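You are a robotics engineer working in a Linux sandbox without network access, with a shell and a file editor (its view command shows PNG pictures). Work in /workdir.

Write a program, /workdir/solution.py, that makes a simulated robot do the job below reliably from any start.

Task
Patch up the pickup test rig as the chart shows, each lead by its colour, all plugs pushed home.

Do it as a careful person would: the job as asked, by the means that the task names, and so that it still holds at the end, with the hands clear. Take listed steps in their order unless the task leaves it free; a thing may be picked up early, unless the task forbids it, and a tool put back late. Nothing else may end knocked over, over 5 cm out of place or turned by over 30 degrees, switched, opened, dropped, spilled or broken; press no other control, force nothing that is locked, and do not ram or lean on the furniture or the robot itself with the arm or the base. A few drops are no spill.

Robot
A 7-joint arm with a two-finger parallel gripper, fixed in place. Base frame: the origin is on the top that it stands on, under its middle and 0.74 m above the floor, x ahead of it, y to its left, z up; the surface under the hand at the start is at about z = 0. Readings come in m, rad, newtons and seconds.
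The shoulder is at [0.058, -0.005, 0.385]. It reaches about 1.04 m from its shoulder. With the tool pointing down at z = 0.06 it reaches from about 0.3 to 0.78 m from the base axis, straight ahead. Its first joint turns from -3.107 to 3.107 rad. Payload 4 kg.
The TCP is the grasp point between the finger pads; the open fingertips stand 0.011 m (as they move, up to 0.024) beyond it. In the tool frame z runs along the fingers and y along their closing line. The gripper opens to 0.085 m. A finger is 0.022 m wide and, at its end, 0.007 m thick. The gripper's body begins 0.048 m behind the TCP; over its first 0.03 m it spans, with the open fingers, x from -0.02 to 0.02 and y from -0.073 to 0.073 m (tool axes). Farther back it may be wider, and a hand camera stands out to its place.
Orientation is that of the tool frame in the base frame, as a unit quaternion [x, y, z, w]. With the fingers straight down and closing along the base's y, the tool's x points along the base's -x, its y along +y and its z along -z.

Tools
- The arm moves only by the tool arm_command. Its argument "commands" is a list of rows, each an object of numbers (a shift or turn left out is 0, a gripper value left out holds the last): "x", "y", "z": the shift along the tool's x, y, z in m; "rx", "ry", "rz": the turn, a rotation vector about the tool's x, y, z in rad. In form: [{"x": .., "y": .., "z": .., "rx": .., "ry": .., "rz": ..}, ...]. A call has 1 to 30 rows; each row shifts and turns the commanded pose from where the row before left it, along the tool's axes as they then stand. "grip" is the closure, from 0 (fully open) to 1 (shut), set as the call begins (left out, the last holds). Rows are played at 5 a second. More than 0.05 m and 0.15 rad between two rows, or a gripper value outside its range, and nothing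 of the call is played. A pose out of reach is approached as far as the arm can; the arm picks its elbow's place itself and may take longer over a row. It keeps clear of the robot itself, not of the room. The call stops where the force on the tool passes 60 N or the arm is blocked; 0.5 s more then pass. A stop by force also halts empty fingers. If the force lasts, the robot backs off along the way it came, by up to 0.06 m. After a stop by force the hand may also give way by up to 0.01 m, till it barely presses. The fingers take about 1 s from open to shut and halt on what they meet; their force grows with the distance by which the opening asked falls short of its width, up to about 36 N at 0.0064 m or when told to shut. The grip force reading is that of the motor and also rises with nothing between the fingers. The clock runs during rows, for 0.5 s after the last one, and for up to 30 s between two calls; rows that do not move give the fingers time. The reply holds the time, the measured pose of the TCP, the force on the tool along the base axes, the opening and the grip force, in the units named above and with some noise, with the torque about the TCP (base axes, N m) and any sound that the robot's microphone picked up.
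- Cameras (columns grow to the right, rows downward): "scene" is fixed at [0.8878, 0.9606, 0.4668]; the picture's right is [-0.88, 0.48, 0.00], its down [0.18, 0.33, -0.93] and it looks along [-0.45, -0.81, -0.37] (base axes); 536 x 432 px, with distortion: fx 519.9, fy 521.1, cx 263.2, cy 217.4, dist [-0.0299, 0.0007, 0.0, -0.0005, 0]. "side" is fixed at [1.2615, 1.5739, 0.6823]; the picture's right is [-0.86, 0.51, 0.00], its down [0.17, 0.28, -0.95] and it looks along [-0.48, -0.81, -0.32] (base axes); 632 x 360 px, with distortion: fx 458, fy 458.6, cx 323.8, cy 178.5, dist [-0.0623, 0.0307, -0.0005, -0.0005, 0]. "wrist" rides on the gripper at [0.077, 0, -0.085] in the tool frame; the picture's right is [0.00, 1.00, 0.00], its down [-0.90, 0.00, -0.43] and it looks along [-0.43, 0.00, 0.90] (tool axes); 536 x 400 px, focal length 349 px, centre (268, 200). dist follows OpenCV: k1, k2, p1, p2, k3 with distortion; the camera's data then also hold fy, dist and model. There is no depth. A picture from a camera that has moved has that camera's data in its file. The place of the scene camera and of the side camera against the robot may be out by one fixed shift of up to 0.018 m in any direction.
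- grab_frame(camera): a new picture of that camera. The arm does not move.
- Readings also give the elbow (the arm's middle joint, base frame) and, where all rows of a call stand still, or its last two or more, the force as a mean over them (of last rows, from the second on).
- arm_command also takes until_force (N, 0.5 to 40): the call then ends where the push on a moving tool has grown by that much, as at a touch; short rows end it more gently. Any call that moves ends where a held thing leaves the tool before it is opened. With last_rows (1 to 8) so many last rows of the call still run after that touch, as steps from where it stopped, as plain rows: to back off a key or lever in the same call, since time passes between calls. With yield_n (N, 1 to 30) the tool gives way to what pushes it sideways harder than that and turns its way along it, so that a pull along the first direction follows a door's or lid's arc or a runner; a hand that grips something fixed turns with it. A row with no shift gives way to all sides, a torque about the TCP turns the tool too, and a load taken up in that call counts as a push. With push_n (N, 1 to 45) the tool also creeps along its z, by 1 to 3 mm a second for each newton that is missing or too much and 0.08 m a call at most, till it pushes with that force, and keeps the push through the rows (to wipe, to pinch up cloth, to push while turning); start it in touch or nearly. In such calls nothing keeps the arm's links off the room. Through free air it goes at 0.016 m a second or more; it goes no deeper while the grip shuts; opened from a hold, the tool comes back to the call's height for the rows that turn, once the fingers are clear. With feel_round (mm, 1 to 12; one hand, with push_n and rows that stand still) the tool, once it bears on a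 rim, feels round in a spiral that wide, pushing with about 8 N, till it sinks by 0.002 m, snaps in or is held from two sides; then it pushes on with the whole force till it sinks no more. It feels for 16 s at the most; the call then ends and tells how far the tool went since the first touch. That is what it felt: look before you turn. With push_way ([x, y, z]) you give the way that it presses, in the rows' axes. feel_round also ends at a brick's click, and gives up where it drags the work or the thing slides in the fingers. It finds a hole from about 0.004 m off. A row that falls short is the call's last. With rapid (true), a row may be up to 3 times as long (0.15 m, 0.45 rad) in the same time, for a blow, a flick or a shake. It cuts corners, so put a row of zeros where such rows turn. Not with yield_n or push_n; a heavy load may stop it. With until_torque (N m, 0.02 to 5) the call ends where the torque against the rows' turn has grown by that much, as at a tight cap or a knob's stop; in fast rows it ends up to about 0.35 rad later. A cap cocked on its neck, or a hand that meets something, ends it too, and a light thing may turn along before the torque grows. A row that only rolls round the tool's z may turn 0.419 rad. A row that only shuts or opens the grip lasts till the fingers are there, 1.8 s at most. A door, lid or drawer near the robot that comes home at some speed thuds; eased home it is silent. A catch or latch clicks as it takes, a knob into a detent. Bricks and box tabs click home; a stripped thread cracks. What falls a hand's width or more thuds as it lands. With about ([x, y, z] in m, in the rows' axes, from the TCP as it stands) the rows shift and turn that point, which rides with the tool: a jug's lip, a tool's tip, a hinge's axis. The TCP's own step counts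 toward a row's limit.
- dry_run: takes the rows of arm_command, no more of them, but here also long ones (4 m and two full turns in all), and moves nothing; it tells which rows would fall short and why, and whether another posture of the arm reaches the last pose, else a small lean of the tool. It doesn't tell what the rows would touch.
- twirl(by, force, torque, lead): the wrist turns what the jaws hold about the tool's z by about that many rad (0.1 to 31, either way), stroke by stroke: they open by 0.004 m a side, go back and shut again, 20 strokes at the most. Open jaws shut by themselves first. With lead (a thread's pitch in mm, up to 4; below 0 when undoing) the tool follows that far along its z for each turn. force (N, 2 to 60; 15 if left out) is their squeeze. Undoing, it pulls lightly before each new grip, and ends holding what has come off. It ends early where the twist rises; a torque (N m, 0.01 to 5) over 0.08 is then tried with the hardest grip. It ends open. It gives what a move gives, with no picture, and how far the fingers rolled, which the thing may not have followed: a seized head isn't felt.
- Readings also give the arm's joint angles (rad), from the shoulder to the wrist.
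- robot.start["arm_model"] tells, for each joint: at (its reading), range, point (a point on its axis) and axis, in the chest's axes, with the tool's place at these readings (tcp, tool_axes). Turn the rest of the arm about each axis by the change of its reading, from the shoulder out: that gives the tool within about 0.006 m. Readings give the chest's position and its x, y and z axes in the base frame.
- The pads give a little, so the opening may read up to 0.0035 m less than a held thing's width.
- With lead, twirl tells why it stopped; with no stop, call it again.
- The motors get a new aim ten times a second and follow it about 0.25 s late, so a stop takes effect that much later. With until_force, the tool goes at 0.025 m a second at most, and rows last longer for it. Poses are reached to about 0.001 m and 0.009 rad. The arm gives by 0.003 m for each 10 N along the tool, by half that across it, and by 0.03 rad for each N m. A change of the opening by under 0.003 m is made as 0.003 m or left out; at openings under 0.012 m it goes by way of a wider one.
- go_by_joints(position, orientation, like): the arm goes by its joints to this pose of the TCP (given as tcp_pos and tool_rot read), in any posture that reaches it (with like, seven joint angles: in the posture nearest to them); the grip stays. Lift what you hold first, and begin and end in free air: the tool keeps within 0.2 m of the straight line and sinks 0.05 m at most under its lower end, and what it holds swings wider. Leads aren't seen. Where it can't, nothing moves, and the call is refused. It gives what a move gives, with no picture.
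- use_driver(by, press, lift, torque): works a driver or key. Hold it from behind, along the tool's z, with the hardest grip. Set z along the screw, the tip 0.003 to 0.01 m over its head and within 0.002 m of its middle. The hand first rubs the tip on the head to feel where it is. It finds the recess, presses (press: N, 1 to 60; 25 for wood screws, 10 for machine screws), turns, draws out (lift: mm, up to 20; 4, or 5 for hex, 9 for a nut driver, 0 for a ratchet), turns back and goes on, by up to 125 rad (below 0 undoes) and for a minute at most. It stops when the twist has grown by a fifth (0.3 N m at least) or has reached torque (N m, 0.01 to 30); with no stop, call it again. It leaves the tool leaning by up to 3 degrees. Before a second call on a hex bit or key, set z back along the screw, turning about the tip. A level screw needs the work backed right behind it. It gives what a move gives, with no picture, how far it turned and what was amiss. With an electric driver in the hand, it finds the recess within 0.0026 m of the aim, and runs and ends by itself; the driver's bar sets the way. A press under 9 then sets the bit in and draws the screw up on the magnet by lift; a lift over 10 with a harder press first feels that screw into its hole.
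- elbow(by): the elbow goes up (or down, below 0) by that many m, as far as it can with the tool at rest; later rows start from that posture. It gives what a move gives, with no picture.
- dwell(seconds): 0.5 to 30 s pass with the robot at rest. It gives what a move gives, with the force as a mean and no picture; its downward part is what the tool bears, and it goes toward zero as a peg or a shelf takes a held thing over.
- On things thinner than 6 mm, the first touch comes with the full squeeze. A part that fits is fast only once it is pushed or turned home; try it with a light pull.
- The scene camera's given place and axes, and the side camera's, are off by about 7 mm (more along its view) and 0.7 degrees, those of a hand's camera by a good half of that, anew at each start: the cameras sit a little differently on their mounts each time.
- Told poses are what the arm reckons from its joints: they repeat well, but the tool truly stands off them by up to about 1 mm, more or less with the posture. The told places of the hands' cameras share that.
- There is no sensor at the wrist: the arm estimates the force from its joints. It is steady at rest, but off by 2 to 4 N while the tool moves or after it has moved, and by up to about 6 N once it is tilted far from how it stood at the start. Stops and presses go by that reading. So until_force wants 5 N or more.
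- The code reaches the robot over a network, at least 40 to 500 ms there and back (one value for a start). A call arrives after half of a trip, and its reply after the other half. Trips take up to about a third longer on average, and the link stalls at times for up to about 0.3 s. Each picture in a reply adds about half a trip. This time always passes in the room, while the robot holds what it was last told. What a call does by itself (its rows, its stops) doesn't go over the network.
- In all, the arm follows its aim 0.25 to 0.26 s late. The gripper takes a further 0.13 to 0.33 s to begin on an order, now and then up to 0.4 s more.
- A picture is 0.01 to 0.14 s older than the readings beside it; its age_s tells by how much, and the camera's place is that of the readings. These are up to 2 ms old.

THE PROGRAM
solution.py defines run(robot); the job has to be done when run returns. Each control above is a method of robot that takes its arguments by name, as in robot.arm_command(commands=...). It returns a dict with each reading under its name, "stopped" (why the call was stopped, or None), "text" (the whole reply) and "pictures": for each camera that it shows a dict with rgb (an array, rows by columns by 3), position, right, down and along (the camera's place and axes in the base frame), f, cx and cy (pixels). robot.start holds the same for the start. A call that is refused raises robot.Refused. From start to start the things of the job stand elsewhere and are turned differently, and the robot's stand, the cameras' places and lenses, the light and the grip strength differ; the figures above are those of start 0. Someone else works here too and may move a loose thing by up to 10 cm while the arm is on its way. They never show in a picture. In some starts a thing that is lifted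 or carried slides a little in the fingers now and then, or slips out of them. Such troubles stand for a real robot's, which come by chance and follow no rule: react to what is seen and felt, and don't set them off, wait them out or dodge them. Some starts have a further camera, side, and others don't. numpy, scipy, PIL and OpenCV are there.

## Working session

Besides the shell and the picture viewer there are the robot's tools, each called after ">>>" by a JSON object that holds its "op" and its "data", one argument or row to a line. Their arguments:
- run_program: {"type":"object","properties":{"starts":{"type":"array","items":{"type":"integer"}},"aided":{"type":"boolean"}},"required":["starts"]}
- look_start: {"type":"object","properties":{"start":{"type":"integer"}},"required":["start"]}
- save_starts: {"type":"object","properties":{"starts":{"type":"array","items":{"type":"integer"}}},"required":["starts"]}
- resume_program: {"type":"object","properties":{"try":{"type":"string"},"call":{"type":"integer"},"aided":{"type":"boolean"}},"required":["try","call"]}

Start 0 reads:
t: 0.0
tcp_pos: [0.5419, 0.0349, 0.3342]
tool_rot: [0.0, 1.0, 0.0, 0.0]
contact_force: [0.0, 0.0, 0.0]
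torque: [0.0, 0.0, 0.0]
gripper_width: 0.0853
grasp_force: 0.1
joint angles: [-0.469, 0.653, -0.948, 1.454, 0.536, 1.309, 2.623]
elbow: [0.281, -0.1211, 0.722]
chest position: [0.0001, 0.0001, 0.3849]
chest axes: [[1.0, -0.0002, 0.0], [0.0002, 1.0, 0.0], [0.0, 0.0, 1.0]]
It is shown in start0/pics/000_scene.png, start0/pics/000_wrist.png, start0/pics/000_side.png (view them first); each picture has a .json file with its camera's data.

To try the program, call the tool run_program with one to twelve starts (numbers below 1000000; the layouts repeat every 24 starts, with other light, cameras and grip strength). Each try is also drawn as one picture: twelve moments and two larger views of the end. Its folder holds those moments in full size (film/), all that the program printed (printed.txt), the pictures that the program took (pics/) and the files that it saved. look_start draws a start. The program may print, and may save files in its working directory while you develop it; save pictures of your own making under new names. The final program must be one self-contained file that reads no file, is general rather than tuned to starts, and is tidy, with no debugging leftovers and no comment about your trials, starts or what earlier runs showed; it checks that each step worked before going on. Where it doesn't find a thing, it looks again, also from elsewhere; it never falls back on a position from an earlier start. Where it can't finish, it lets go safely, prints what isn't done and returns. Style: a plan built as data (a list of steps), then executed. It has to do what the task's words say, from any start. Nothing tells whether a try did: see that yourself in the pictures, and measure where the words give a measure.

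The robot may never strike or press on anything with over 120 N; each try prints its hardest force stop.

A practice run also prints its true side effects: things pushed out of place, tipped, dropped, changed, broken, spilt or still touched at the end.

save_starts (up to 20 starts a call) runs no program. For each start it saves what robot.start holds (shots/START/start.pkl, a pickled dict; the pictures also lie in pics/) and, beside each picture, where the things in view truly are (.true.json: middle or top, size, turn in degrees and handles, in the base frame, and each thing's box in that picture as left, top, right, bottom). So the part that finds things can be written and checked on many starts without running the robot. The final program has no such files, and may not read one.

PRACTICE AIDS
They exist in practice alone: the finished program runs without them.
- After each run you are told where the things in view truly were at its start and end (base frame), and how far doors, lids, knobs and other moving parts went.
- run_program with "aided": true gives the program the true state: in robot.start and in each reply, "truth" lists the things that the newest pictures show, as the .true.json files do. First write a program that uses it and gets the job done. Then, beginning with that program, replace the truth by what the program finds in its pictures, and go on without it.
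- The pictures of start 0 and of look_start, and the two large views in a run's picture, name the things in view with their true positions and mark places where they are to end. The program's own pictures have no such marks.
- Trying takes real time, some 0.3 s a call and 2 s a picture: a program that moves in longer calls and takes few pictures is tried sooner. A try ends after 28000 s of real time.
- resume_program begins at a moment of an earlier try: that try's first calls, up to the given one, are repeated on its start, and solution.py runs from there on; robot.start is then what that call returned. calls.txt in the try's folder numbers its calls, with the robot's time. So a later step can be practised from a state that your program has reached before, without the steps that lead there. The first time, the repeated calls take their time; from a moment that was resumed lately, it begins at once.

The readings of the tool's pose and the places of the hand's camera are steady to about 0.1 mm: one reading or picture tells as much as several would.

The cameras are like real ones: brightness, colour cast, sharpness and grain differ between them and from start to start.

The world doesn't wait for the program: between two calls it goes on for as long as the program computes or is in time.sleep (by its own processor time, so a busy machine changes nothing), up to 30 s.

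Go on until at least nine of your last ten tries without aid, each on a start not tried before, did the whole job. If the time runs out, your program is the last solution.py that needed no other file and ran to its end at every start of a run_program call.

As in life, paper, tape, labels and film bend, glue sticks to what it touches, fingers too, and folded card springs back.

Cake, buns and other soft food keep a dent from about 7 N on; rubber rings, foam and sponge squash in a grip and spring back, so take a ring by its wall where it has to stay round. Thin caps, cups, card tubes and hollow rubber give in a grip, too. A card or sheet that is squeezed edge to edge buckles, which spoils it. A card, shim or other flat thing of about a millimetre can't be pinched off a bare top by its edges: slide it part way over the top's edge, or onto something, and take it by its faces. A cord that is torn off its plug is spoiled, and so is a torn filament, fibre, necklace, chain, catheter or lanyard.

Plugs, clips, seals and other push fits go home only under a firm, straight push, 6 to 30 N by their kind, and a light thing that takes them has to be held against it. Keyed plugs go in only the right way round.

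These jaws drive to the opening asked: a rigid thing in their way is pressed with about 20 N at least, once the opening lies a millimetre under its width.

```bash
cd /workdir; ls -laR . | head -50; cat start0/pics/*.json
```

```text
.:
total 16
drwxr-xr-x  4 agent agent 4096 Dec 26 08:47 .
drwxr-xr-x 22 root  root  4096 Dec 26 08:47 ..
drwxr-xr-x  2 agent agent 4096 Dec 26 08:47 pics
drwxr-xr-x  3 agent agent 4096 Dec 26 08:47 start0

./pics:
total 8
drwxr-xr-x 2 agent agent 4096 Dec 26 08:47 .
drwxr-xr-x 4 agent agent 4096 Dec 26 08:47 ..

./start0:
total 12
drwxr-xr-x 3 agent agent 4096 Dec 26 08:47 .
drwxr-xr-x 4 agent agent 4096 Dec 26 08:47 ..
drwxr-xr-x 2 agent agent 4096 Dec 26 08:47 pics

./start0/pics:
total 928
drwxr-xr-x 2 agent agent   4096 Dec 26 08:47 .
drwxr-xr-x 3 agent agent   4096 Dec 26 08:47 ..
-rw-r--r-- 1 agent agent    272 Jan  1  1970 000_scene.json
-rw-r--r-- 1 agent agent 319940 Jan  1  1970 000_scene.png
-rw-r--r-- 1 agent agent    275 Jan  1  1970 000_side.json
-rw-r--r-- 1 agent agent 279366 Jan  1  1970 000_side.png
-rw-r--r-- 1 agent agent    196 Jan  1  1970 000_wrist.json
-rw-r--r-- 1 agent agent 321400 Jan  1  1970 000_wrist.png
{"position": [0.8878, 0.9606, 0.4668], "right": [-0.8756, 0.483, 0.0], "down": [0.1802, 0.3266, -0.9278], "along": [-0.4481, -0.8124, -0.373], "f": 519.9, "cx": 263.2, "cy": 217.4, "fy": 521.1, "dist": [-0.0299, 0.0007, 0.0, -0.0005, 0], "model": "radial", "age_s": 0.078}{"position": [1.2615, 1.5739, 0.6823], "right": [-0.859, 0.512, 0.0], "down": [0.1659, 0.2784, -0.946], "along": [-0.4843, -0.8126, -0.3241], "f": 458.0, "cx": 323.8, "cy": 178.5, "fy": 458.6, "dist": [-0.0623, 0.0307, -0.0005, -0.0005, 0], "model": "radial", "age_s": 0.078}{"position": [0.465, 0.0341, 0.4194], "right": [-0.0013, 1.0, -0.0007],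 "down": [0.9033, 0.0014, 0.4289], "along": [0.4289, -0.0001, -0.9033], "f": 349.0, "cx": 268.0, "cy": 200.0, "age_s": 0.036}
```

View /workdir/start0/pics/000_scene.png

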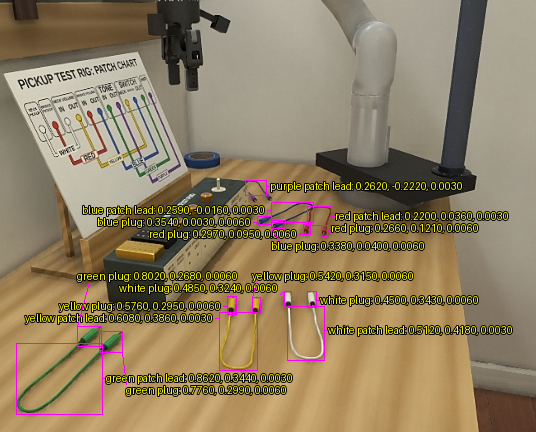

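View /workdir/start0/pics/000_wrist.png

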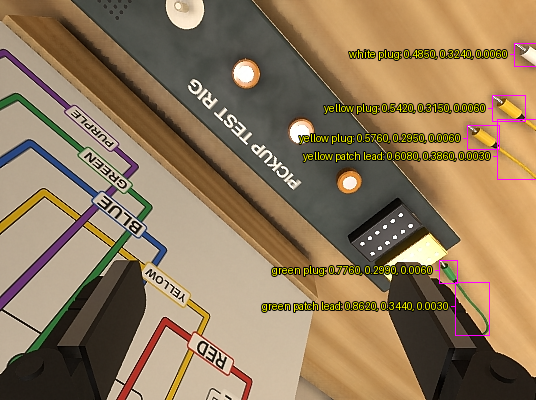

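View /workdir/start0/pics/000_side.png

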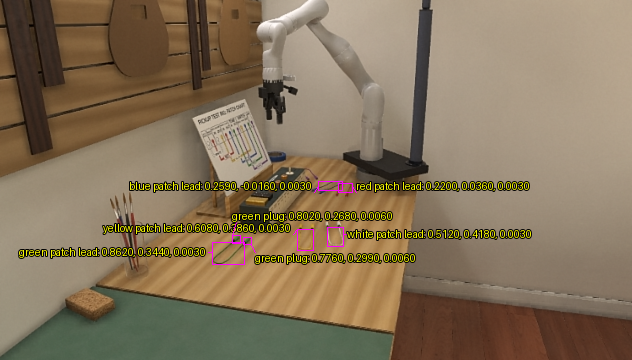

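>>> {"op": "save_starts", "data": {
  "starts": [0,1,2,3,4,5,6,7,8,9,10,11,12,13,14,15,16,17,18,19]
}}

```text
shots/0: start.pkl, pics/000_scene.true.json, pics/000_wrist.true.json, pics/000_side.true.json
shots/1: start.pkl, pics/000_scene.true.json, pics/000_wrist.true.json, pics/000_side.true.json
shots/2: start.pkl, pics/000_scene.true.json, pics/000_wrist.true.json, pics/000_side.true.json
shots/3: start.pkl, pics/000_scene.true.json, pics/000_wrist.true.json, pics/000_side.true.json
shots/4: start.pkl, pics/000_scene.true.json, pics/000_wrist.true.json, pics/000_side.true.json
shots/5: start.pkl, pics/000_scene.true.json, pics/000_wrist.true.json, pics/000_side.true.json
shots/6: start.pkl, pics/000_scene.true.json, pics/000_wrist.true.json, pics/000_side.true.json
shots/7: start.pkl, pics/000_scene.true.json, pics/000_wrist.true.json, pics/000_side.true.json
shots/8: start.pkl, pics/000_scene.true.json, pics/000_wrist.true.json, pics/000_side.true.json
shots/9: start.pkl, pics/000_scene.true.json, pics/000_wrist.true.json, pics/000_side.true.json
shots/10: start.pkl, pics/000_scene.true.json, pics/000_wrist.true.json, pics/000_side.true.json
shots/11: start.pkl, pics/000_scene.true.json, pics/000_wrist.true.json, pics/000_side.true.json
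shots/12: start.pkl, pics/000_scene.true.json, pics/000_wrist.true.json, pics/000_side.true.json
shots/13: start.pkl, pics/000_scene.true.json, pics/000_wrist.true.json, pics/000_side.true.json
shots/14: start.pkl, pics/000_scene.true.json, pics/000_wrist.true.json, pics/000_side.true.json
shots/15: start.pkl, pics/000_scene.true.json, pics/000_wrist.true.json, pics/000_side.true.json
shots/16: start.pkl, pics/000_scene.true.json, pics/000_wrist.true.json, pics/000_side.true.json
shots/17: start.pkl, pics/000_scene.true.json, pics/000_wrist.true.json, pics/000_side.true.json
shots/18: start.pkl, pics/000_scene.true.json, pics/000_wrist.true.json, pics/000_side.true.json
shots/19: start.pkl, pics/000_scene.true.json, pics/000_wrist.true.json, pics/000_side.true.json
```

```bash
cd /workdir; ls -R shots | head -40; nproc; free -g; python3 -c "import cv2, scipy, numpy, PIL; print(cv2.__version__, scipy.__version__, numpy.__version__, PIL.__version__)"; python3 --version; pip list 2>/dev/null
```

```text
shots:
0
1
10
11
12
13
14
15
16
17
18
19
2
3
4
5
6
7
8
9

shots/0:
pics
start.pkl

shots/0/pics:
000_scene.json
000_scene.png
000_scene.true.json
000_side.json
000_side.png
000_side.true.json
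000_wrist.json
000_wrist.png
000_wrist.true.json

shots/1:
pics
start.pkl
2
               total        used        free      shared  buff/cache   available
Mem:               3           0           3           0           0           3
Swap:              0           0           0
4.12.0 1.16.1 2.3.5 12.3.0
Python 3.13.15
```

>>> {"op": "save_starts", "data": {
  "starts": [20,21,22,23]
}}

```text
shots/20: start.pkl, pics/000_scene.true.json, pics/000_wrist.true.json, pics/000_side.true.json
shots/21: start.pkl, pics/000_scene.true.json, pics/000_wrist.true.json, pics/000_side.true.json
shots/22: start.pkl, pics/000_scene.true.json, pics/000_wrist.true.json, pics/000_side.true.json
shots/23: start.pkl, pics/000_scene.true.json, pics/000_wrist.true.json, pics/000_side.true.json
```

```bash
cd /workdir; cat shots/0/pics/000_scene.true.json; echo; cat shots/0/pics/000_wrist.true.json; echo; python3 -c "
import pickle
s=pickle.load(open('shots/0/start.pkl','rb'))
for k,v in s.items():
    if k=='pictures':
        for c,p in v.items(): print(c,{a:(b if a!='rgb' else b.shape) for a,b in p.items()})
    else: print(k,v)
"; ls shots/*/pics/*side.png | wc -l
```

```text
{"time_s": 0.0, "things": [{"name": "white patch lead", "centre": [0.512, 0.418, 0.003], "corners": [[0.525, 0.476, 0.002], [0.461, 0.364, 0.005], [0.496, 0.345, 0.005], [0.55, 0.46, 0.002]], "top_z": 0.005, "box": [287, 306, 324, 360]}, {"name": "white plug", "centre": [0.45, 0.343, 0.006], "size": [0.011, 0.011, 0.05], "yaw": 175.0, "tilt": 90, "foot_top_z": [0.0, 0.011], "box": [307, 291, 316, 307]}, {"name": "white plug", "centre": [0.485, 0.324, 0.006], "size": [0.011, 0.011, 0.05], "yaw": -155.0, "tilt": 90, "foot_top_z": [0.0, 0.011], "box": [284, 291, 291, 307]}, {"name": "red patch lead", "centre":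 [0.22, 0.036, 0.003], "corners": [[0.251, 0.104, 0.005], [0.172, 0.007, 0.002], [0.195, -0.016, 0.002], [0.282, 0.078, 0.005]], "top_z": 0.005, "box": [307, 206, 331, 225]}, {"name": "red plug", "centre": [0.266, 0.121, 0.006], "size": [0.011, 0.011, 0.05], "yaw": -146.0, "tilt": 90, "foot_top_z": [0.0, 0.011], "box": [321, 225, 327, 236]}, {"name": "red plug", "centre": [0.297, 0.095, 0.006], "size": [0.011, 0.011, 0.05], "yaw": 158.0, "tilt": 90, "foot_top_z": [0.0, 0.011], "box": [303, 224, 310, 234]}, {"name": "yellow patch lead", "centre": [0.608, 0.386, 0.003], "corners": [[0.628, 0.446, 0.002], [0.553, 0.335, 0.005], [0.588, 0.315, 0.005], [0.651, 0.427, 0.002]], "top_z": 0.005, "box": [219, 312, 257, 370]}, {"name": "yellow plug", "centre": [0.542, 0.315, 0.006], "size": [0.011, 0.011, 0.05], "yaw": -160.0, "tilt": 90, "foot_top_z": [0.0, 0.011], "box": [252, 297, 260, 313]}, {"name": "yellow plug", "centre": [0.576, 0.295, 0.006], "size": [0.011, 0.011, 0.05], "yaw": 178.0, "tilt": 90, "foot_top_z": [0.0, 0.011], "box": [227, 296, 236, 314]}, {"name": "blue patch lead", "centre": [0.259, -0.016, 0.003], "corners": [[0.198, -0.028, 0.002], [0.212, -0.054, 0.002], [0.333, -0.006, 0.005], [0.317, 0.031, 0.005]], "top_z": 0.005, "box": [271, 202, 313, 222]}, {"name": "blue plug", "centre": [0.338, 0.04, 0.006], "size": [0.011, 0.011, 0.05], "yaw": 134.0, "tilt": 90, "foot_top_z": [0.0, 0.011], "box": [271, 220, 285, 228]}, {"name": "blue plug", "centre": [0.354, 0.003, 0.006], "size": [0.011, 0.011, 0.05], "yaw": -80.0, "tilt": 90, "foot_top_z": [0.0, 0.011], "box": [257, 216, 271, 224]}, {"name": "green patch lead", "centre": [0.862, 0.344, 0.003], "corners": [[0.794, 0.314, 0.005], [0.819, 0.283, 0.005], [0.914, 0.368, 0.002], [0.897, 0.393, 0.002]], "top_z": 0.005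, "box": [16, 343, 102, 414]}, {"name": "green plug", "centre": [0.776, 0.299, 0.006], "size": [0.011, 0.011, 0.05], "yaw": 153.0, "tilt": 90, "foot_top_z": [0.0, 0.011], "box": [99, 331, 122, 352]}, {"name": "green plug", "centre": [0.802, 0.268, 0.006], "size": [0.011, 0.011, 0.05], "yaw": -177.0, "tilt": 90, "foot_top_z": [0.0, 0.011], "box": [77, 326, 101, 346]}, {"name": "purple patch lead", "centre": [0.262, -0.222, 0.003], "corners": [[0.261, -0.148, 0.005], [0.235, -0.273, 0.002], [0.263, -0.28, 0.002], [0.3, -0.158, 0.005]], "top_z": 0.005, "box": [245, 180, 266, 195]}]}
{"time_s": 0.0, "things": [{"name": "white patch lead", "centre": [0.512, 0.418, 0.003], "corners": [[0.525, 0.476, 0.002], [0.461, 0.364, 0.005], [0.496, 0.345, 0.005], [0.55, 0.46, 0.002]], "top_z": 0.005}, {"name": "white plug", "centre": [0.45, 0.343, 0.006], "size": [0.011, 0.011, 0.05], "yaw": 175.0, "tilt": 90, "foot_top_z": [0.0, 0.011]}, {"name": "white plug", "centre": [0.485, 0.324, 0.006], "size": [0.011, 0.011, 0.05], "yaw": -155.0, "tilt": 90, "foot_top_z": [0.0, 0.011], "box": [514, 43, 536, 66]}, {"name": "red patch lead", "centre": [0.22, 0.036, 0.003], "corners": [[0.251, 0.104, 0.005], [0.172, 0.007, 0.002], [0.195, -0.016, 0.002], [0.282, 0.078, 0.005]], "top_z": 0.005}, {"name": "red plug", "centre": [0.266, 0.121, 0.006], "size": [0.011, 0.011, 0.05], "yaw": -146.0, "tilt": 90, "foot_top_z": [0.0, 0.011]}, {"name": "red plug", "centre": [0.297, 0.095, 0.006], "size": [0.011, 0.011, 0.05], "yaw": 158.0, "tilt": 90, "foot_top_z": [0.0, 0.011]}, {"name": "yellow patch lead", "centre": [0.608, 0.386, 0.003], "corners": [[0.628, 0.446, 0.002], [0.553, 0.335, 0.005], [0.588, 0.315, 0.005], [0.651, 0.427, 0.002]], "top_z": 0.005, "box": [497, 119, 536, 179]}, {"name": "yellow plug",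 "centre": [0.542, 0.315, 0.006], "size": [0.011, 0.011, 0.05], "yaw": -160.0, "tilt": 90, "foot_top_z": [0.0, 0.011], "box": [492, 95, 525, 121]}, {"name": "yellow plug", "centre": [0.576, 0.295, 0.006], "size": [0.011, 0.011, 0.05], "yaw": 178.0, "tilt": 90, "foot_top_z": [0.0, 0.011], "box": [467, 125, 499, 149]}, {"name": "blue patch lead", "centre": [0.259, -0.016, 0.003], "corners": [[0.198, -0.028, 0.002], [0.212, -0.054, 0.002], [0.333, -0.006, 0.005], [0.317, 0.031, 0.005]], "top_z": 0.005}, {"name": "blue plug", "centre": [0.338, 0.04, 0.006], "size": [0.011, 0.011, 0.05], "yaw": 134.0, "tilt": 90, "foot_top_z": [0.0, 0.011]}, {"name": "blue plug", "centre": [0.354, 0.003, 0.006], "size": [0.011, 0.011, 0.05], "yaw": -80.0, "tilt": 90, "foot_top_z": [0.0, 0.011]}, {"name": "green patch lead", "centre": [0.862, 0.344, 0.003], "corners": [[0.794, 0.314, 0.005], [0.819, 0.283, 0.005], [0.914, 0.368, 0.002], [0.897, 0.393, 0.002]], "top_z": 0.005, "box": [455, 282, 489, 335]}, {"name": "green plug", "centre": [0.776, 0.299, 0.006], "size": [0.011, 0.011, 0.05], "yaw": 153.0, "tilt": 90, "foot_top_z": [0.0, 0.011], "box": [439, 260, 457, 283]}, {"name": "green plug", "centre": [0.802, 0.268, 0.006], "size": [0.011, 0.011, 0.05], "yaw": -177.0, "tilt": 90, "foot_top_z": [0.0, 0.011]}, {"name": "purple patch lead", "centre": [0.262, -0.222, 0.003], "corners": [[0.261, -0.148, 0.005], [0.235, -0.273, 0.002], [0.263, -0.28, 0.002], [0.3, -0.158, 0.005]], "top_z": 0.005}]}
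stopped None
text t: 0.0
tcp_pos: [0.5419, 0.0349, 0.3342]
tool_rot: [0.0, 1.0, 0.0, 0.0]
contact_force: [0.0, 0.0, 0.0]
torque: [0.0, 0.0, 0.0]
gripper_width: 0.0853
grasp_force: 0.1
joint angles: [-0.469, 0.653, -0.948, 1.454, 0.536, 1.309, 2.623]
elbow: [0.281, -0.1211, 0.722]
chest position: [0.0001, 0.0001, 0.3849]
chest axes: [[1.0, -0.0002, 0.0], [0.0002, 1.0, 0.0], [0.0, 0.0, 1.0]]
t 0.0
tcp_pos [0.5419, 0.0349, 0.3342]
tool_rot [0.0, 1.0, 0.0, 0.0]
contact_force [0.0, 0.0, 0.0]
torque [0.0, 0.0, 0.0]
gripper_width 0.0853
grasp_force 0.1
joint angles [-0.469, 0.653, -0.948, 1.454, 0.536, 1.309, 2.623]
elbow [0.281, -0.1211, 0.722]
chest position [0.0001, 0.0001, 0.3849]
chest axes [[1.0, -0.0002, 0.0], [0.0002, 1.0, 0.0], [0.0, 0.0, 1.0]]
scene {'position': array([0.8878, 0.9606, 0.4668]), 'right': array([-0.8756,  0.483 ,  0.    ]), 'down': array([ 0.1802,  0.3266, -0.9278]), 'along': array([-0.4481, -0.8124, -0.373 ]), 'f': 519.9, 'cx': 263.2, 'cy': 217.4, 'fy': 521.1, 'dist': array([-0.0299,  0.0007,  0.    , -0.0005,  0.    ]), 'model': 'radial', 'age_s': 0.078, 'rgb': (432, 536, 3)}
wrist {'position': array([0.465 , 0.0341, 0.4194]), 'right': array([-1.3e-03,  1.0e+00, -7.0e-04]), 'down': array([0.9033, 0.0014, 0.4289]), 'along': array([ 4.289e-01, -1.000e-04, -9.033e-01]), 'f': 349.0, 'cx': 268.0, 'cy': 200.0, 'age_s': 0.036, 'rgb': (400, 536, 3)}
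side {'position': array([1.2615, 1.5739, 0.6823]), 'right': array([-0.859,  0.512,  0.   ]), 'down': array([ 0.1659,  0.2784, -0.946 ]), 'along': array([-0.4843, -0.8126, -0.3241]), 'f': 458.0, 'cx': 323.8, 'cy': 178.5, 'fy': 458.6, 'dist': array([-0.0623,  0.0307, -0.0005, -0.0005,  0.    ]), 'model': 'radial', 'age_s': 0.078, 'rgb': (360, 632, 3)}
arm_model {'at': [-0.46949, 0.65275, -0.94702, 1.45438, 0.53512, 1.3083, 2.62393], 'range': [[-3.05433, 3.05433], [-2.19911, 2.19911], [-3.05433, 3.05433], [0.03491, 2.53073], [-3.05433, 3.05433], [-2.04204, 2.04204], [-3.05433, 3.05433]], 'point': [[0.06, 0.0, -0.1283], [0.0576, -0.0048, 0.0], [0.1686, -0.0683, 0.1672], [0.2806, -0.1209, 0.3374], [0.4534, -0.016, 0.2864], [0.5422, 0.0349, 0.2589], [0.542, 0.0351, 0.0914]], 'axis': [[0.0, 0.0, 1.0], [0.4524, 0.8918, 0.0], [-0.5417, 0.2747, -0.7944], [-0.3109, 0.8126, 0.493], [-0.8387, -0.4786, 0.26], [-0.4955, 0.8686, 0.0006], [0.0008, -0.0002, 1.0]], 'slides': [False, False, False, False, False, False, False], 'tcp': [0.5419, 0.0351, -0.0506], 'tool_axes': [[-1.0, -0.0007, 0.0008], [-0.0007, 1.0, 0.0002], [-0.0008, 0.0002, -1.0]]}
24
```

```bash
cd /workdir; mkdir -p tmp; cat > mont.py <<'E'
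import sys, cv2, numpy as np
def mont(files,out,cols,scale=1.0,labels=None):
    ims=[]
    for i,f in enumerate(files):
        im=cv2.imread(f) if isinstance(f,str) else f.copy()
        if scale!=1: im=cv2.resize(im,None,fx=scale,fy=scale,interpolation=cv2.INTER_CUBIC if scale>1 else cv2.INTER_AREA)
        cv2.putText(im,str(labels[i] if labels else i),(5,20),0,0.6,(0,255,255),2)
        ims.append(im)
    h=max(i.shape[0] for i in ims); w=max(i.shape[1] for i in ims)
    rows=(len(ims)+cols-1)//cols
    M=np.zeros((rows*h,cols*w,3),np.uint8)
    for k,i in enumerate(ims):
        r,c=divmod(k,cols); M[r*h:r*h+i.shape[0],c*w:c*w+i.shape[1]]=i
    cv2.imwrite(out,M)
E
python3 -c "
from mont import *
for k in range(2):
    r=list(range(12*k,12*k+12))
    mont([f'shots/{i}/pics/000_scene.png' for i in r],f'tmp/sc{k}.png',3,labels=r)
    mont([f'shots/{i}/pics/000_wrist.png' for i in r],f'tmp/wr{k}.png',3,labels=r)
"
```

```text
(no output)
```

View /workdir/tmp/sc0.png

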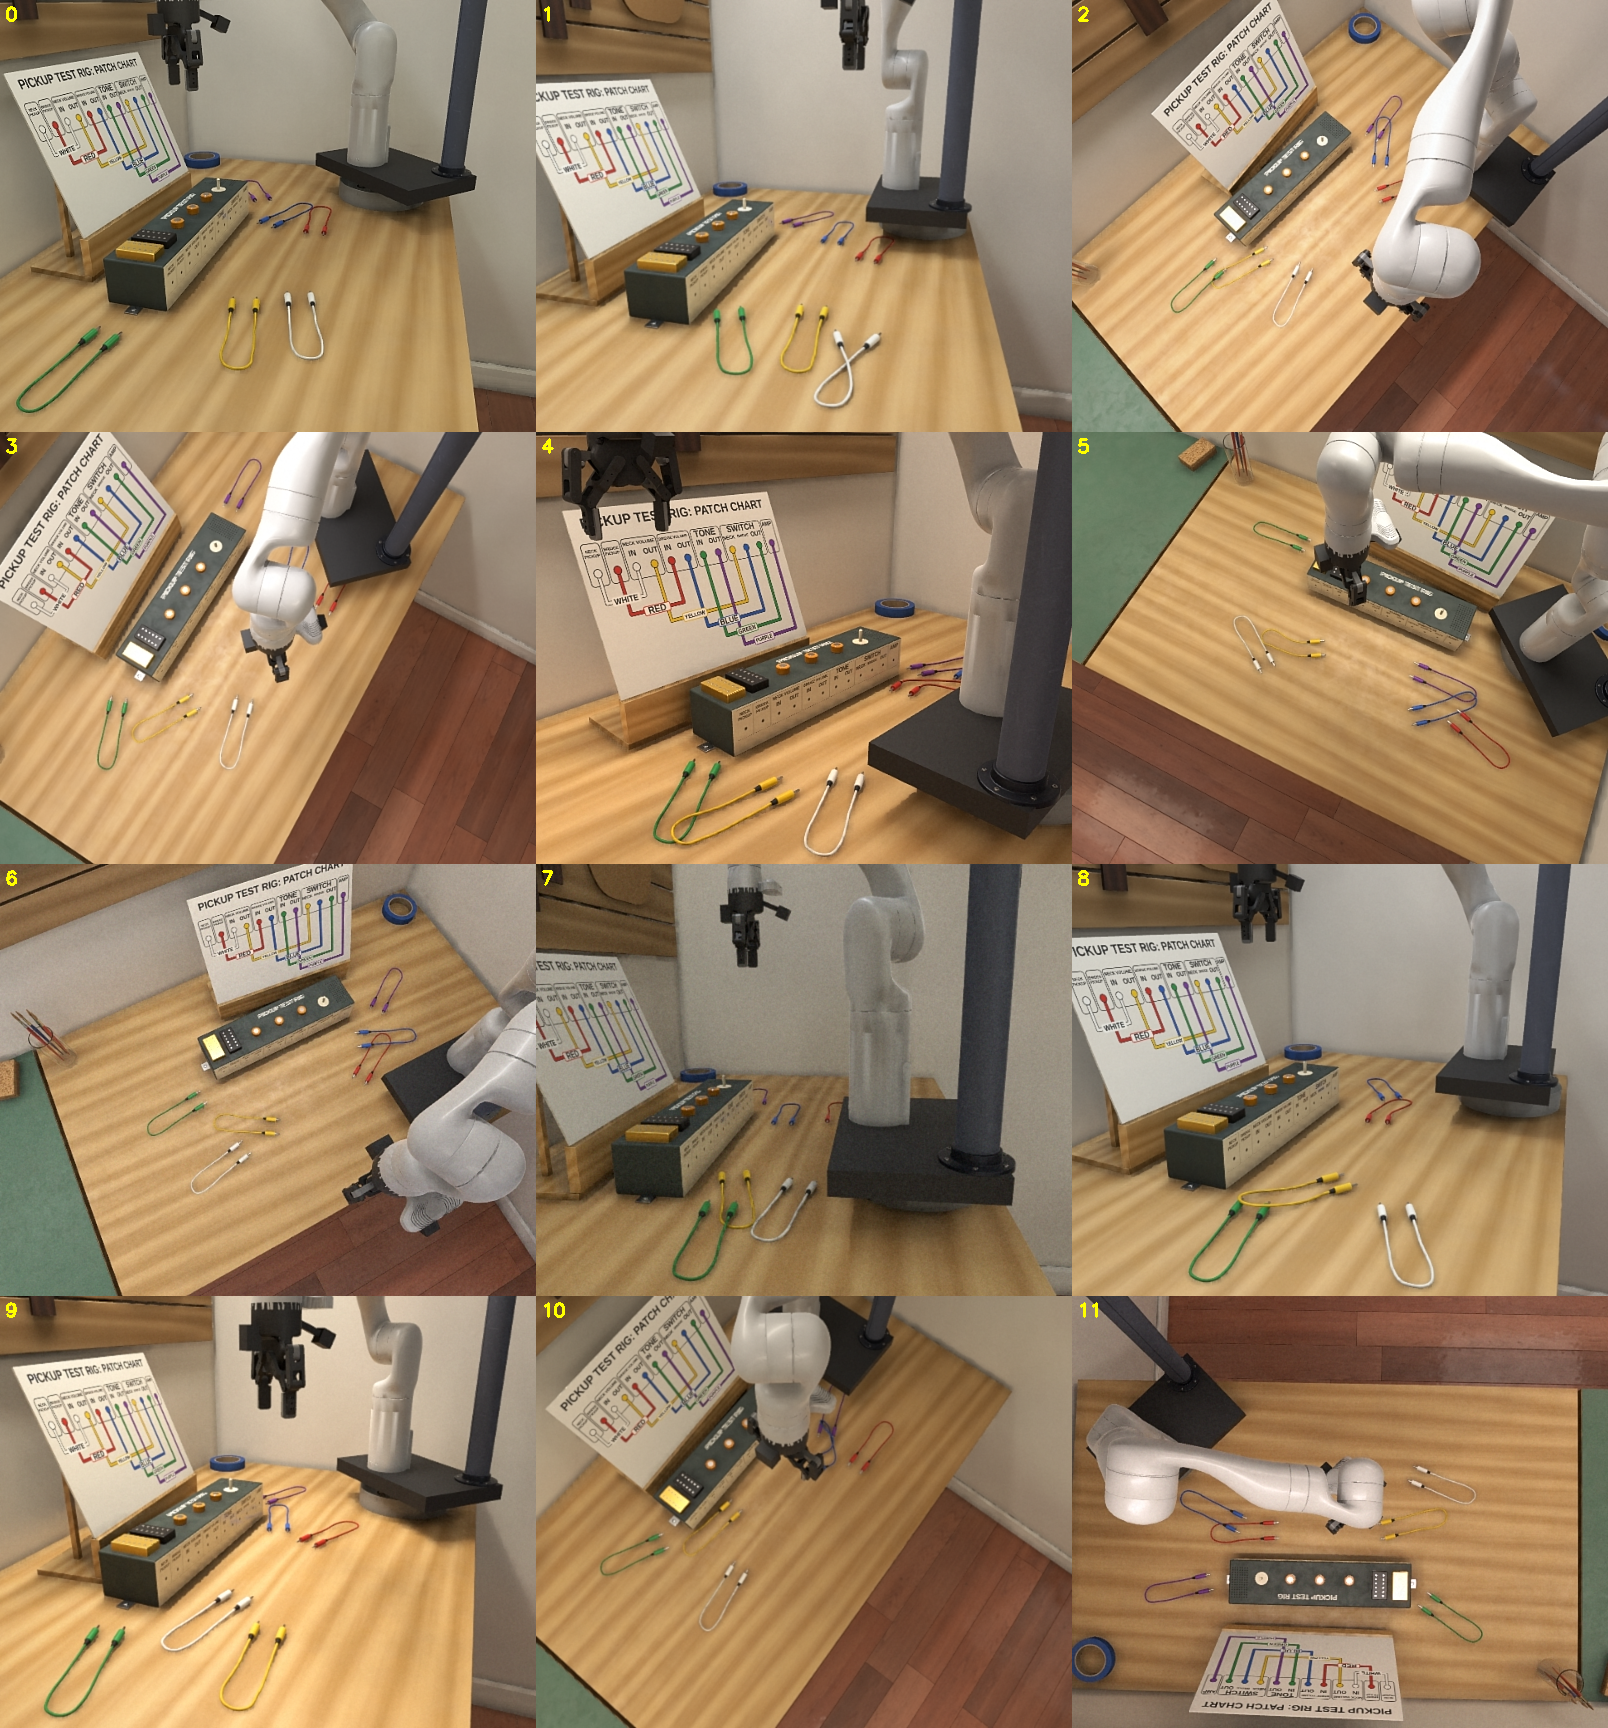

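View /workdir/tmp/sc1.png

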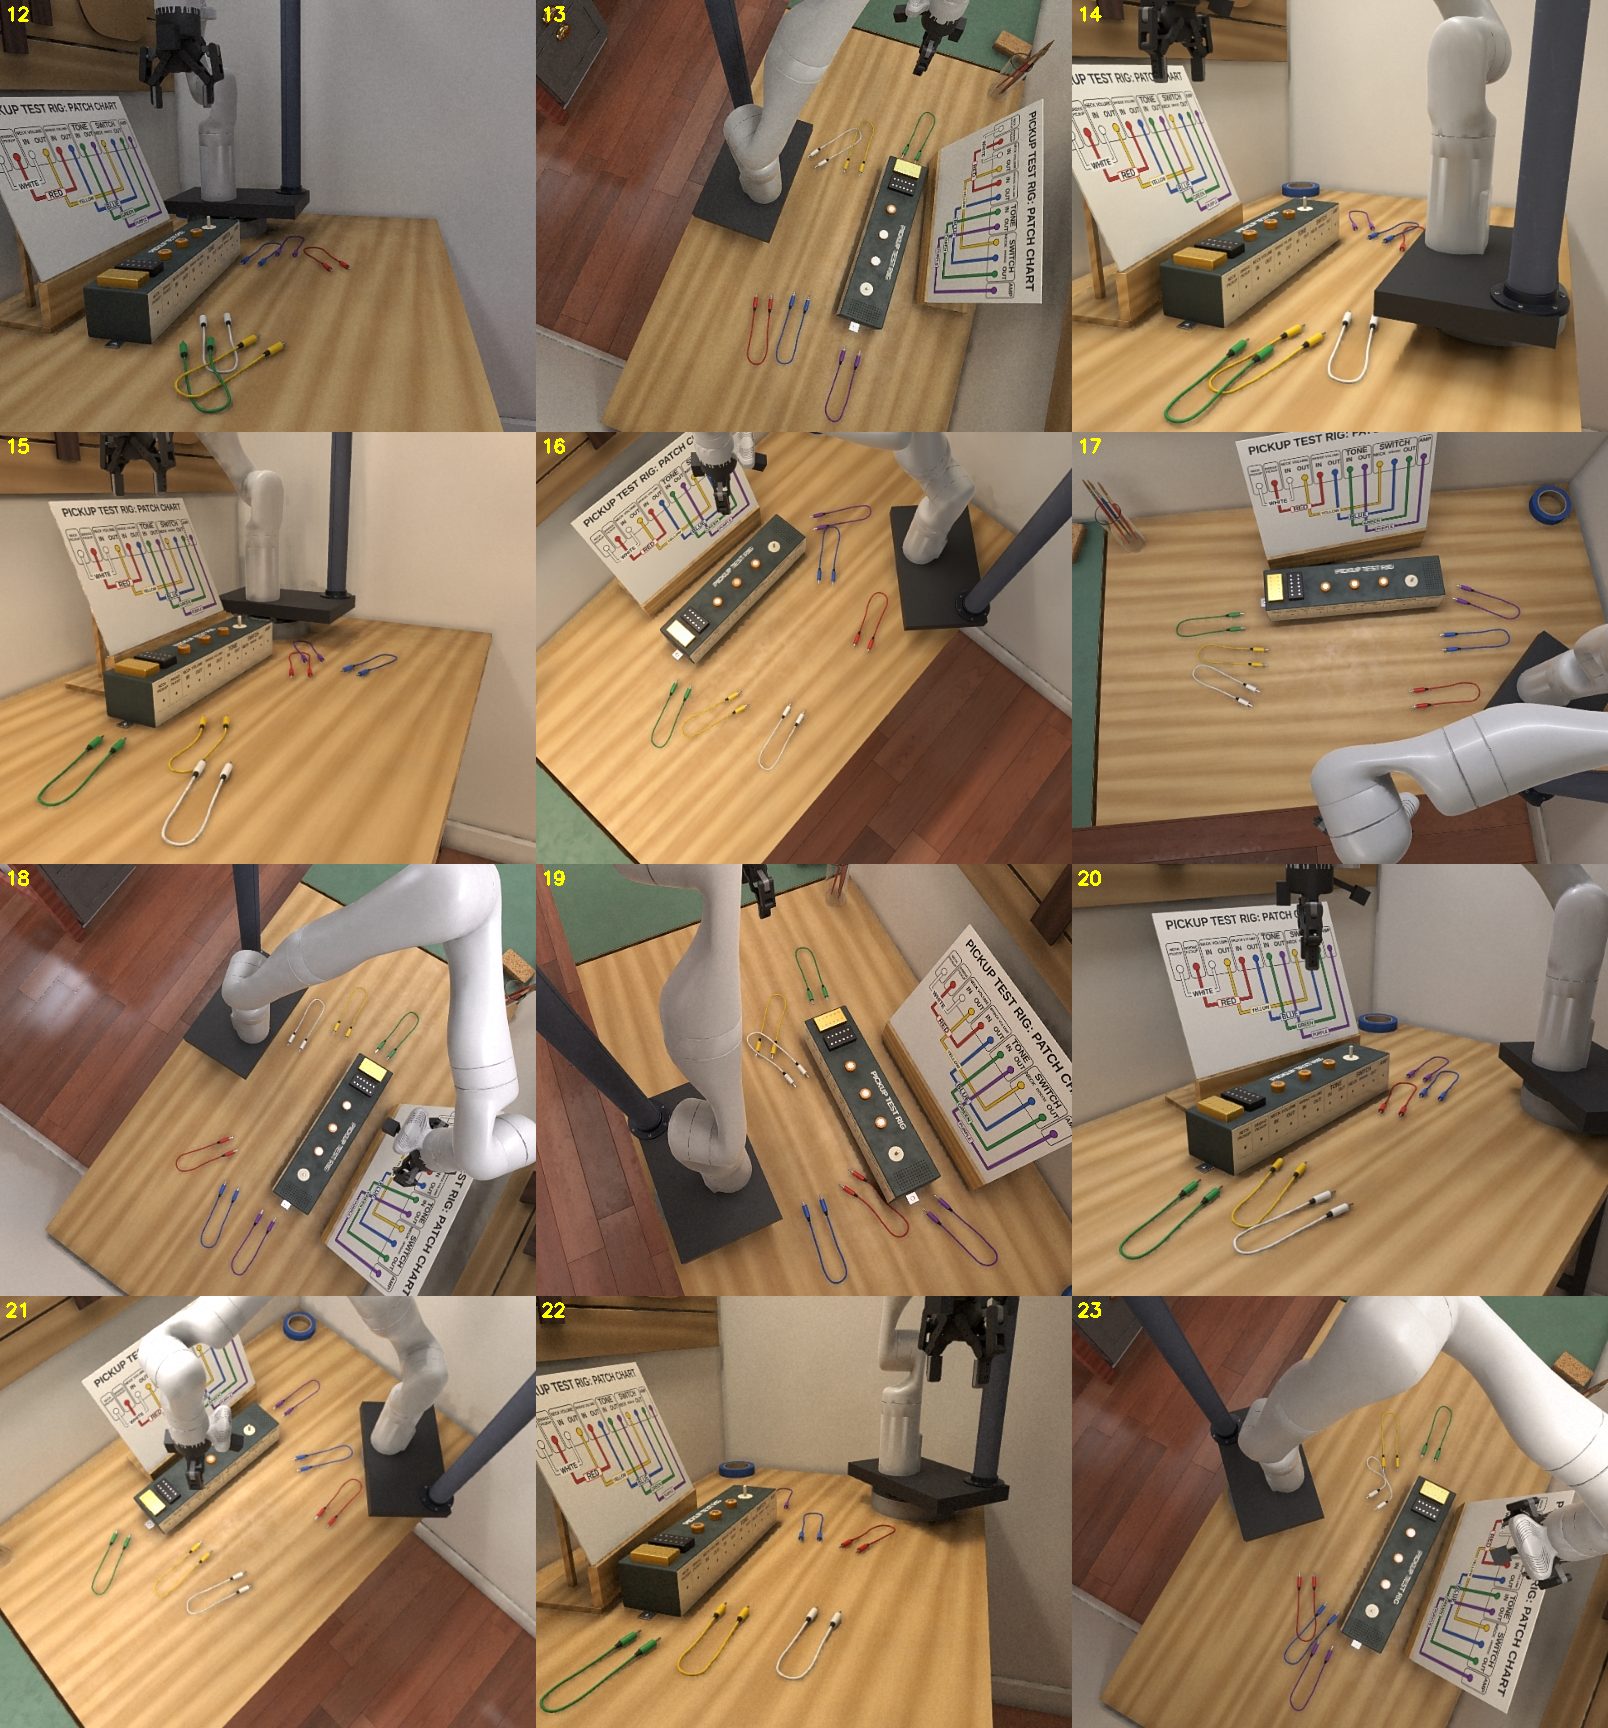

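```bash
cd /workdir; python3 -c "
import cv2
im=cv2.imread('shots/4/pics/000_scene.png')
cv2.imwrite('tmp/a.png',cv2.resize(im[40:432,20:400],None,fx=3.5,fy=3.5,interpolation=cv2.INTER_CUBIC))
"
python3 - <<'E'
import pickle,json,numpy as np
for i in range(24):
    s=pickle.load(open(f'/workdir/shots/{i}/start.pkl','rb'))
    print(i,s['tcp_pos'],s['tool_rot'],s['joint angles'],s['chest position'],list(s['pictures']),s['pictures']['wrist']['f'],s['pictures']['wrist']['rgb'].shape,s['pictures']['scene']['position'])
E
```

```text
0 [0.5419, 0.0349, 0.3342] [0.0, 1.0, 0.0, 0.0] [-0.469, 0.653, -0.948, 1.454, 0.536, 1.309, 2.623] [0.0001, 0.0001, 0.3849] ['scene', 'wrist', 'side'] 349.0 (400, 536, 3) [0.8878 0.9606 0.4668]
1 [0.1257, 0.4087, 0.3948] [0.0, 1.0, 0.0, 0.0] [1.368, 0.271, -0.051, 1.578, 0.014, 1.293, 1.721] [-0.0001, 0.0001, 0.3849] ['scene', 'wrist', 'side'] 349.0 (400, 536, 3) [-5.000e-04  1.205e+00  3.935e-01]
2 [0.5388, 0.0664, 0.3828] [0.0, 1.0, 0.001, 0.0] [-0.408, 0.616, -0.981, 1.349, 0.504, 1.435, 2.59] [0.0002, -0.0001, 0.3848] ['scene', 'wrist', 'side'] 349.0 (400, 536, 3) [0.6609 0.0393 1.0661]
3 [0.3227, 0.3837, 0.2862] [0.001, 1.0, 0.0, 0.0] [0.859, 0.492, -0.162, 1.623, 0.089, 1.033, 2.093] [-0.0002, 0.0002, 0.3849] ['scene', 'wrist', 'side'] 349.0 (400, 536, 3) [0.3889 0.5833 1.13  ]
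4 [0.3895, 0.3691, 0.3649] [0.0, 1.0, 0.0, 0.0] [0.92, 0.473, 0.129, 1.374, -0.061, 1.299, 2.353] [-0.0, 0.0, 0.3848] ['scene', 'wrist', 'side'] 349.0 (400, 536, 3) [-0.246   0.7266  0.4689]
5 [0.5065, -0.1966, 0.3587] [0.0, 1.0, 0.0, 0.001] [-0.019, 0.504, 0.644, 1.429, -0.305, 1.307, -2.461] [0.0, 0.0001, 0.3847] ['scene', 'wrist', 'side'] 349.0 (400, 536, 3) [0.6646 0.1763 1.0679]
6 [-0.0802, 0.453, 0.3582] [-0.001, 1.0, 0.001, 0.0] [1.649, 0.456, -0.34, 1.454, 0.155, 1.257, 1.138] [0.0, 0.0002, 0.3849] ['scene', 'wrist', 'side'] 349.0 (400, 536, 3) [-0.0459  0.6478  1.0378]
7 [0.3421, -0.3166, 0.3508] [0.0, 1.0, 0.0, 0.0] [-0.808, 0.325, 0.051, 1.649, -0.017, 1.168, -2.278] [-0.0, 0.0, 0.3848] ['scene', 'wrist', 'side'] 349.0 (400, 536, 3) [0.0763 0.7547 0.3315]
8 [0.48, 0.2554, 0.3599] [-0.001, 1.0, 0.0, 0.0] [0.309, 0.503, -0.382, 1.382, 0.187, 1.292, 2.443] [0.0, -0.0002, 0.3846] ['scene', 'wrist', 'side'] 349.0 (400, 536, 3) [-0.0964  1.2277  0.3909]
9 [0.4681, 0.2484, 0.3072] [0.0, 1.0, 0.0, 0.0] [0.262, 0.531, -0.442, 1.534, 0.243, 1.131, 2.388] [0.0001, 0.0002, 0.3848] ['scene', 'wrist', 'side'] 349.0 (400, 536, 3) [0.7961 0.9774 0.438 ]
10 [0.4683, 0.2755, 0.3743] [0.0, 1.0, 0.0, 0.0] [0.421, 0.482, -0.278, 1.349, 0.131, 1.328, 2.442] [-0.0, 0.0001, 0.385] ['scene', 'wrist', 'side'] 349.0 (400, 536, 3) [0.6749 0.4579 1.0778]
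11 [0.4874, 0.2409, 0.3189] [0.0, 1.0, 0.0, 0.0] [0.185, 0.562, -0.534, 1.466, 0.297, 1.194, 2.381] [-0.0001, -0.0001, 0.3848] ['scene', 'wrist', 'side'] 349.0 (400, 536, 3) [0.5326 0.1752 1.4842]
12 [0.4521, 0.0829, 0.3526] [0.0, 1.0, 0.0, 0.0] [-0.386, 0.384, -0.817, 1.696, 0.298, 1.192, 2.635] [-0.0, 0.0001, 0.3848] ['scene', 'wrist', 'side'] 349.0 (400, 536, 3) [1.2657 0.4513 0.3644]
13 [0.3327, 0.3749, 0.2884] [0.0, 1.0, -0.001, 0.0] [0.86, 0.483, -0.117, 1.627, 0.063, 1.037, 2.145] [0.0, 0.0001, 0.3849] ['scene', 'wrist', 'side'] 349.0 (400, 536, 3) [ 0.2658 -0.3118  1.0739]
14 [0.4859, 0.0899, 0.351] [0.0, 1.0, 0.0, 0.001] [-0.389, 0.503, -0.911, 1.59, 0.414, 1.251, 2.548] [-0.0002, -0.0001, 0.3848] ['scene', 'wrist', 'side'] 349.0 (400, 536, 3) [-0.0682  0.7913  0.3693]
15 [0.5402, 0.0056, 0.3852] [-0.001, 1.0, 0.0, 0.0] [-0.607, 0.7, -1.197, 1.351, 0.644, 1.508, 2.606] [0.0001, -0.0001, 0.3848] ['scene', 'wrist', 'side'] 349.0 (400, 536, 3) [1.2351 0.6045 0.3803]
16 [0.5424, -0.0323, 0.3629] [-0.001, 1.0, 0.001, -0.001] [0.45, 0.539, 0.86, 1.438, -0.412, 1.353, -2.71] [0.0001, 0.0001, 0.3848] ['scene', 'wrist', 'side'] 349.0 (400, 536, 3) [0.4284 0.6296 1.3902]
17 [0.2763, 0.4369, 0.3665] [0.001, 1.0, 0.001, 0.0] [1.159, 0.454, 0.08, 1.398, -0.037, 1.29, 2.065] [0.0, 0.0, 0.3848] ['scene', 'wrist', 'side'] 349.0 (400, 536, 3) [0.3175 0.4197 1.0788]
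18 [0.5334, -0.1039, 0.2869] [0.0, 1.0, 0.0, 0.0] [0.304, 0.628, 0.859, 1.58, -0.504, 1.169, -2.48] [-0.0001, -0.0, 0.3847] ['scene', 'wrist', 'side'] 349.0 (400, 536, 3) [ 0.301  -0.2854  1.1015]
19 [0.3006, 0.3905, 0.3806] [0.0, 1.0, 0.0, 0.0] [0.967, 0.382, -0.072, 1.464, 0.028, 1.295, 2.101] [0.0001, -0.0, 0.3848] ['scene', 'wrist', 'side'] 349.0 (400, 536, 3) [ 0.1029 -0.2425  1.0758]
20 [0.5434, 0.0205, 0.31] [0.0, 1.0, 0.0, 0.001] [-0.529, 0.714, -1.019, 1.497, 0.623, 1.278, 2.581] [0.0001, 0.0001, 0.3848] ['scene', 'wrist', 'side'] 349.0 (400, 536, 3) [0.6243 0.9555 0.4811]
21 [0.5371, 0.1973, 0.2991] [0.0, 1.0, 0.0, 0.001] [0.021, 0.67, -0.654, 1.4, 0.417, 1.21, 2.424] [0.0001, 0.0, 0.3847] ['scene', 'wrist', 'side'] 349.0 (400, 536, 3) [0.4017 0.6091 1.081 ]
22 [0.2914, 0.4119, 0.3703] [0.001, 1.0, 0.0, 0.0] [1.0, 0.422, -0.086, 1.438, 0.038, 1.283, 2.051] [0.0, -0.0, 0.3849] ['scene', 'wrist', 'side'] 349.0 (400, 536, 3) [0.8315 0.9877 0.4444]
23 [0.4188, -0.3459, 0.393] [0.0, 1.0, -0.001, 0.0] [-0.637, 0.466, 0.216, 1.299, -0.098, 1.386, -2.293] [-0.0, 0.0, 0.3847] ['scene', 'wrist', 'side'] 349.0 (400, 536, 3) [ 0.0888 -0.3279  1.0756]
```

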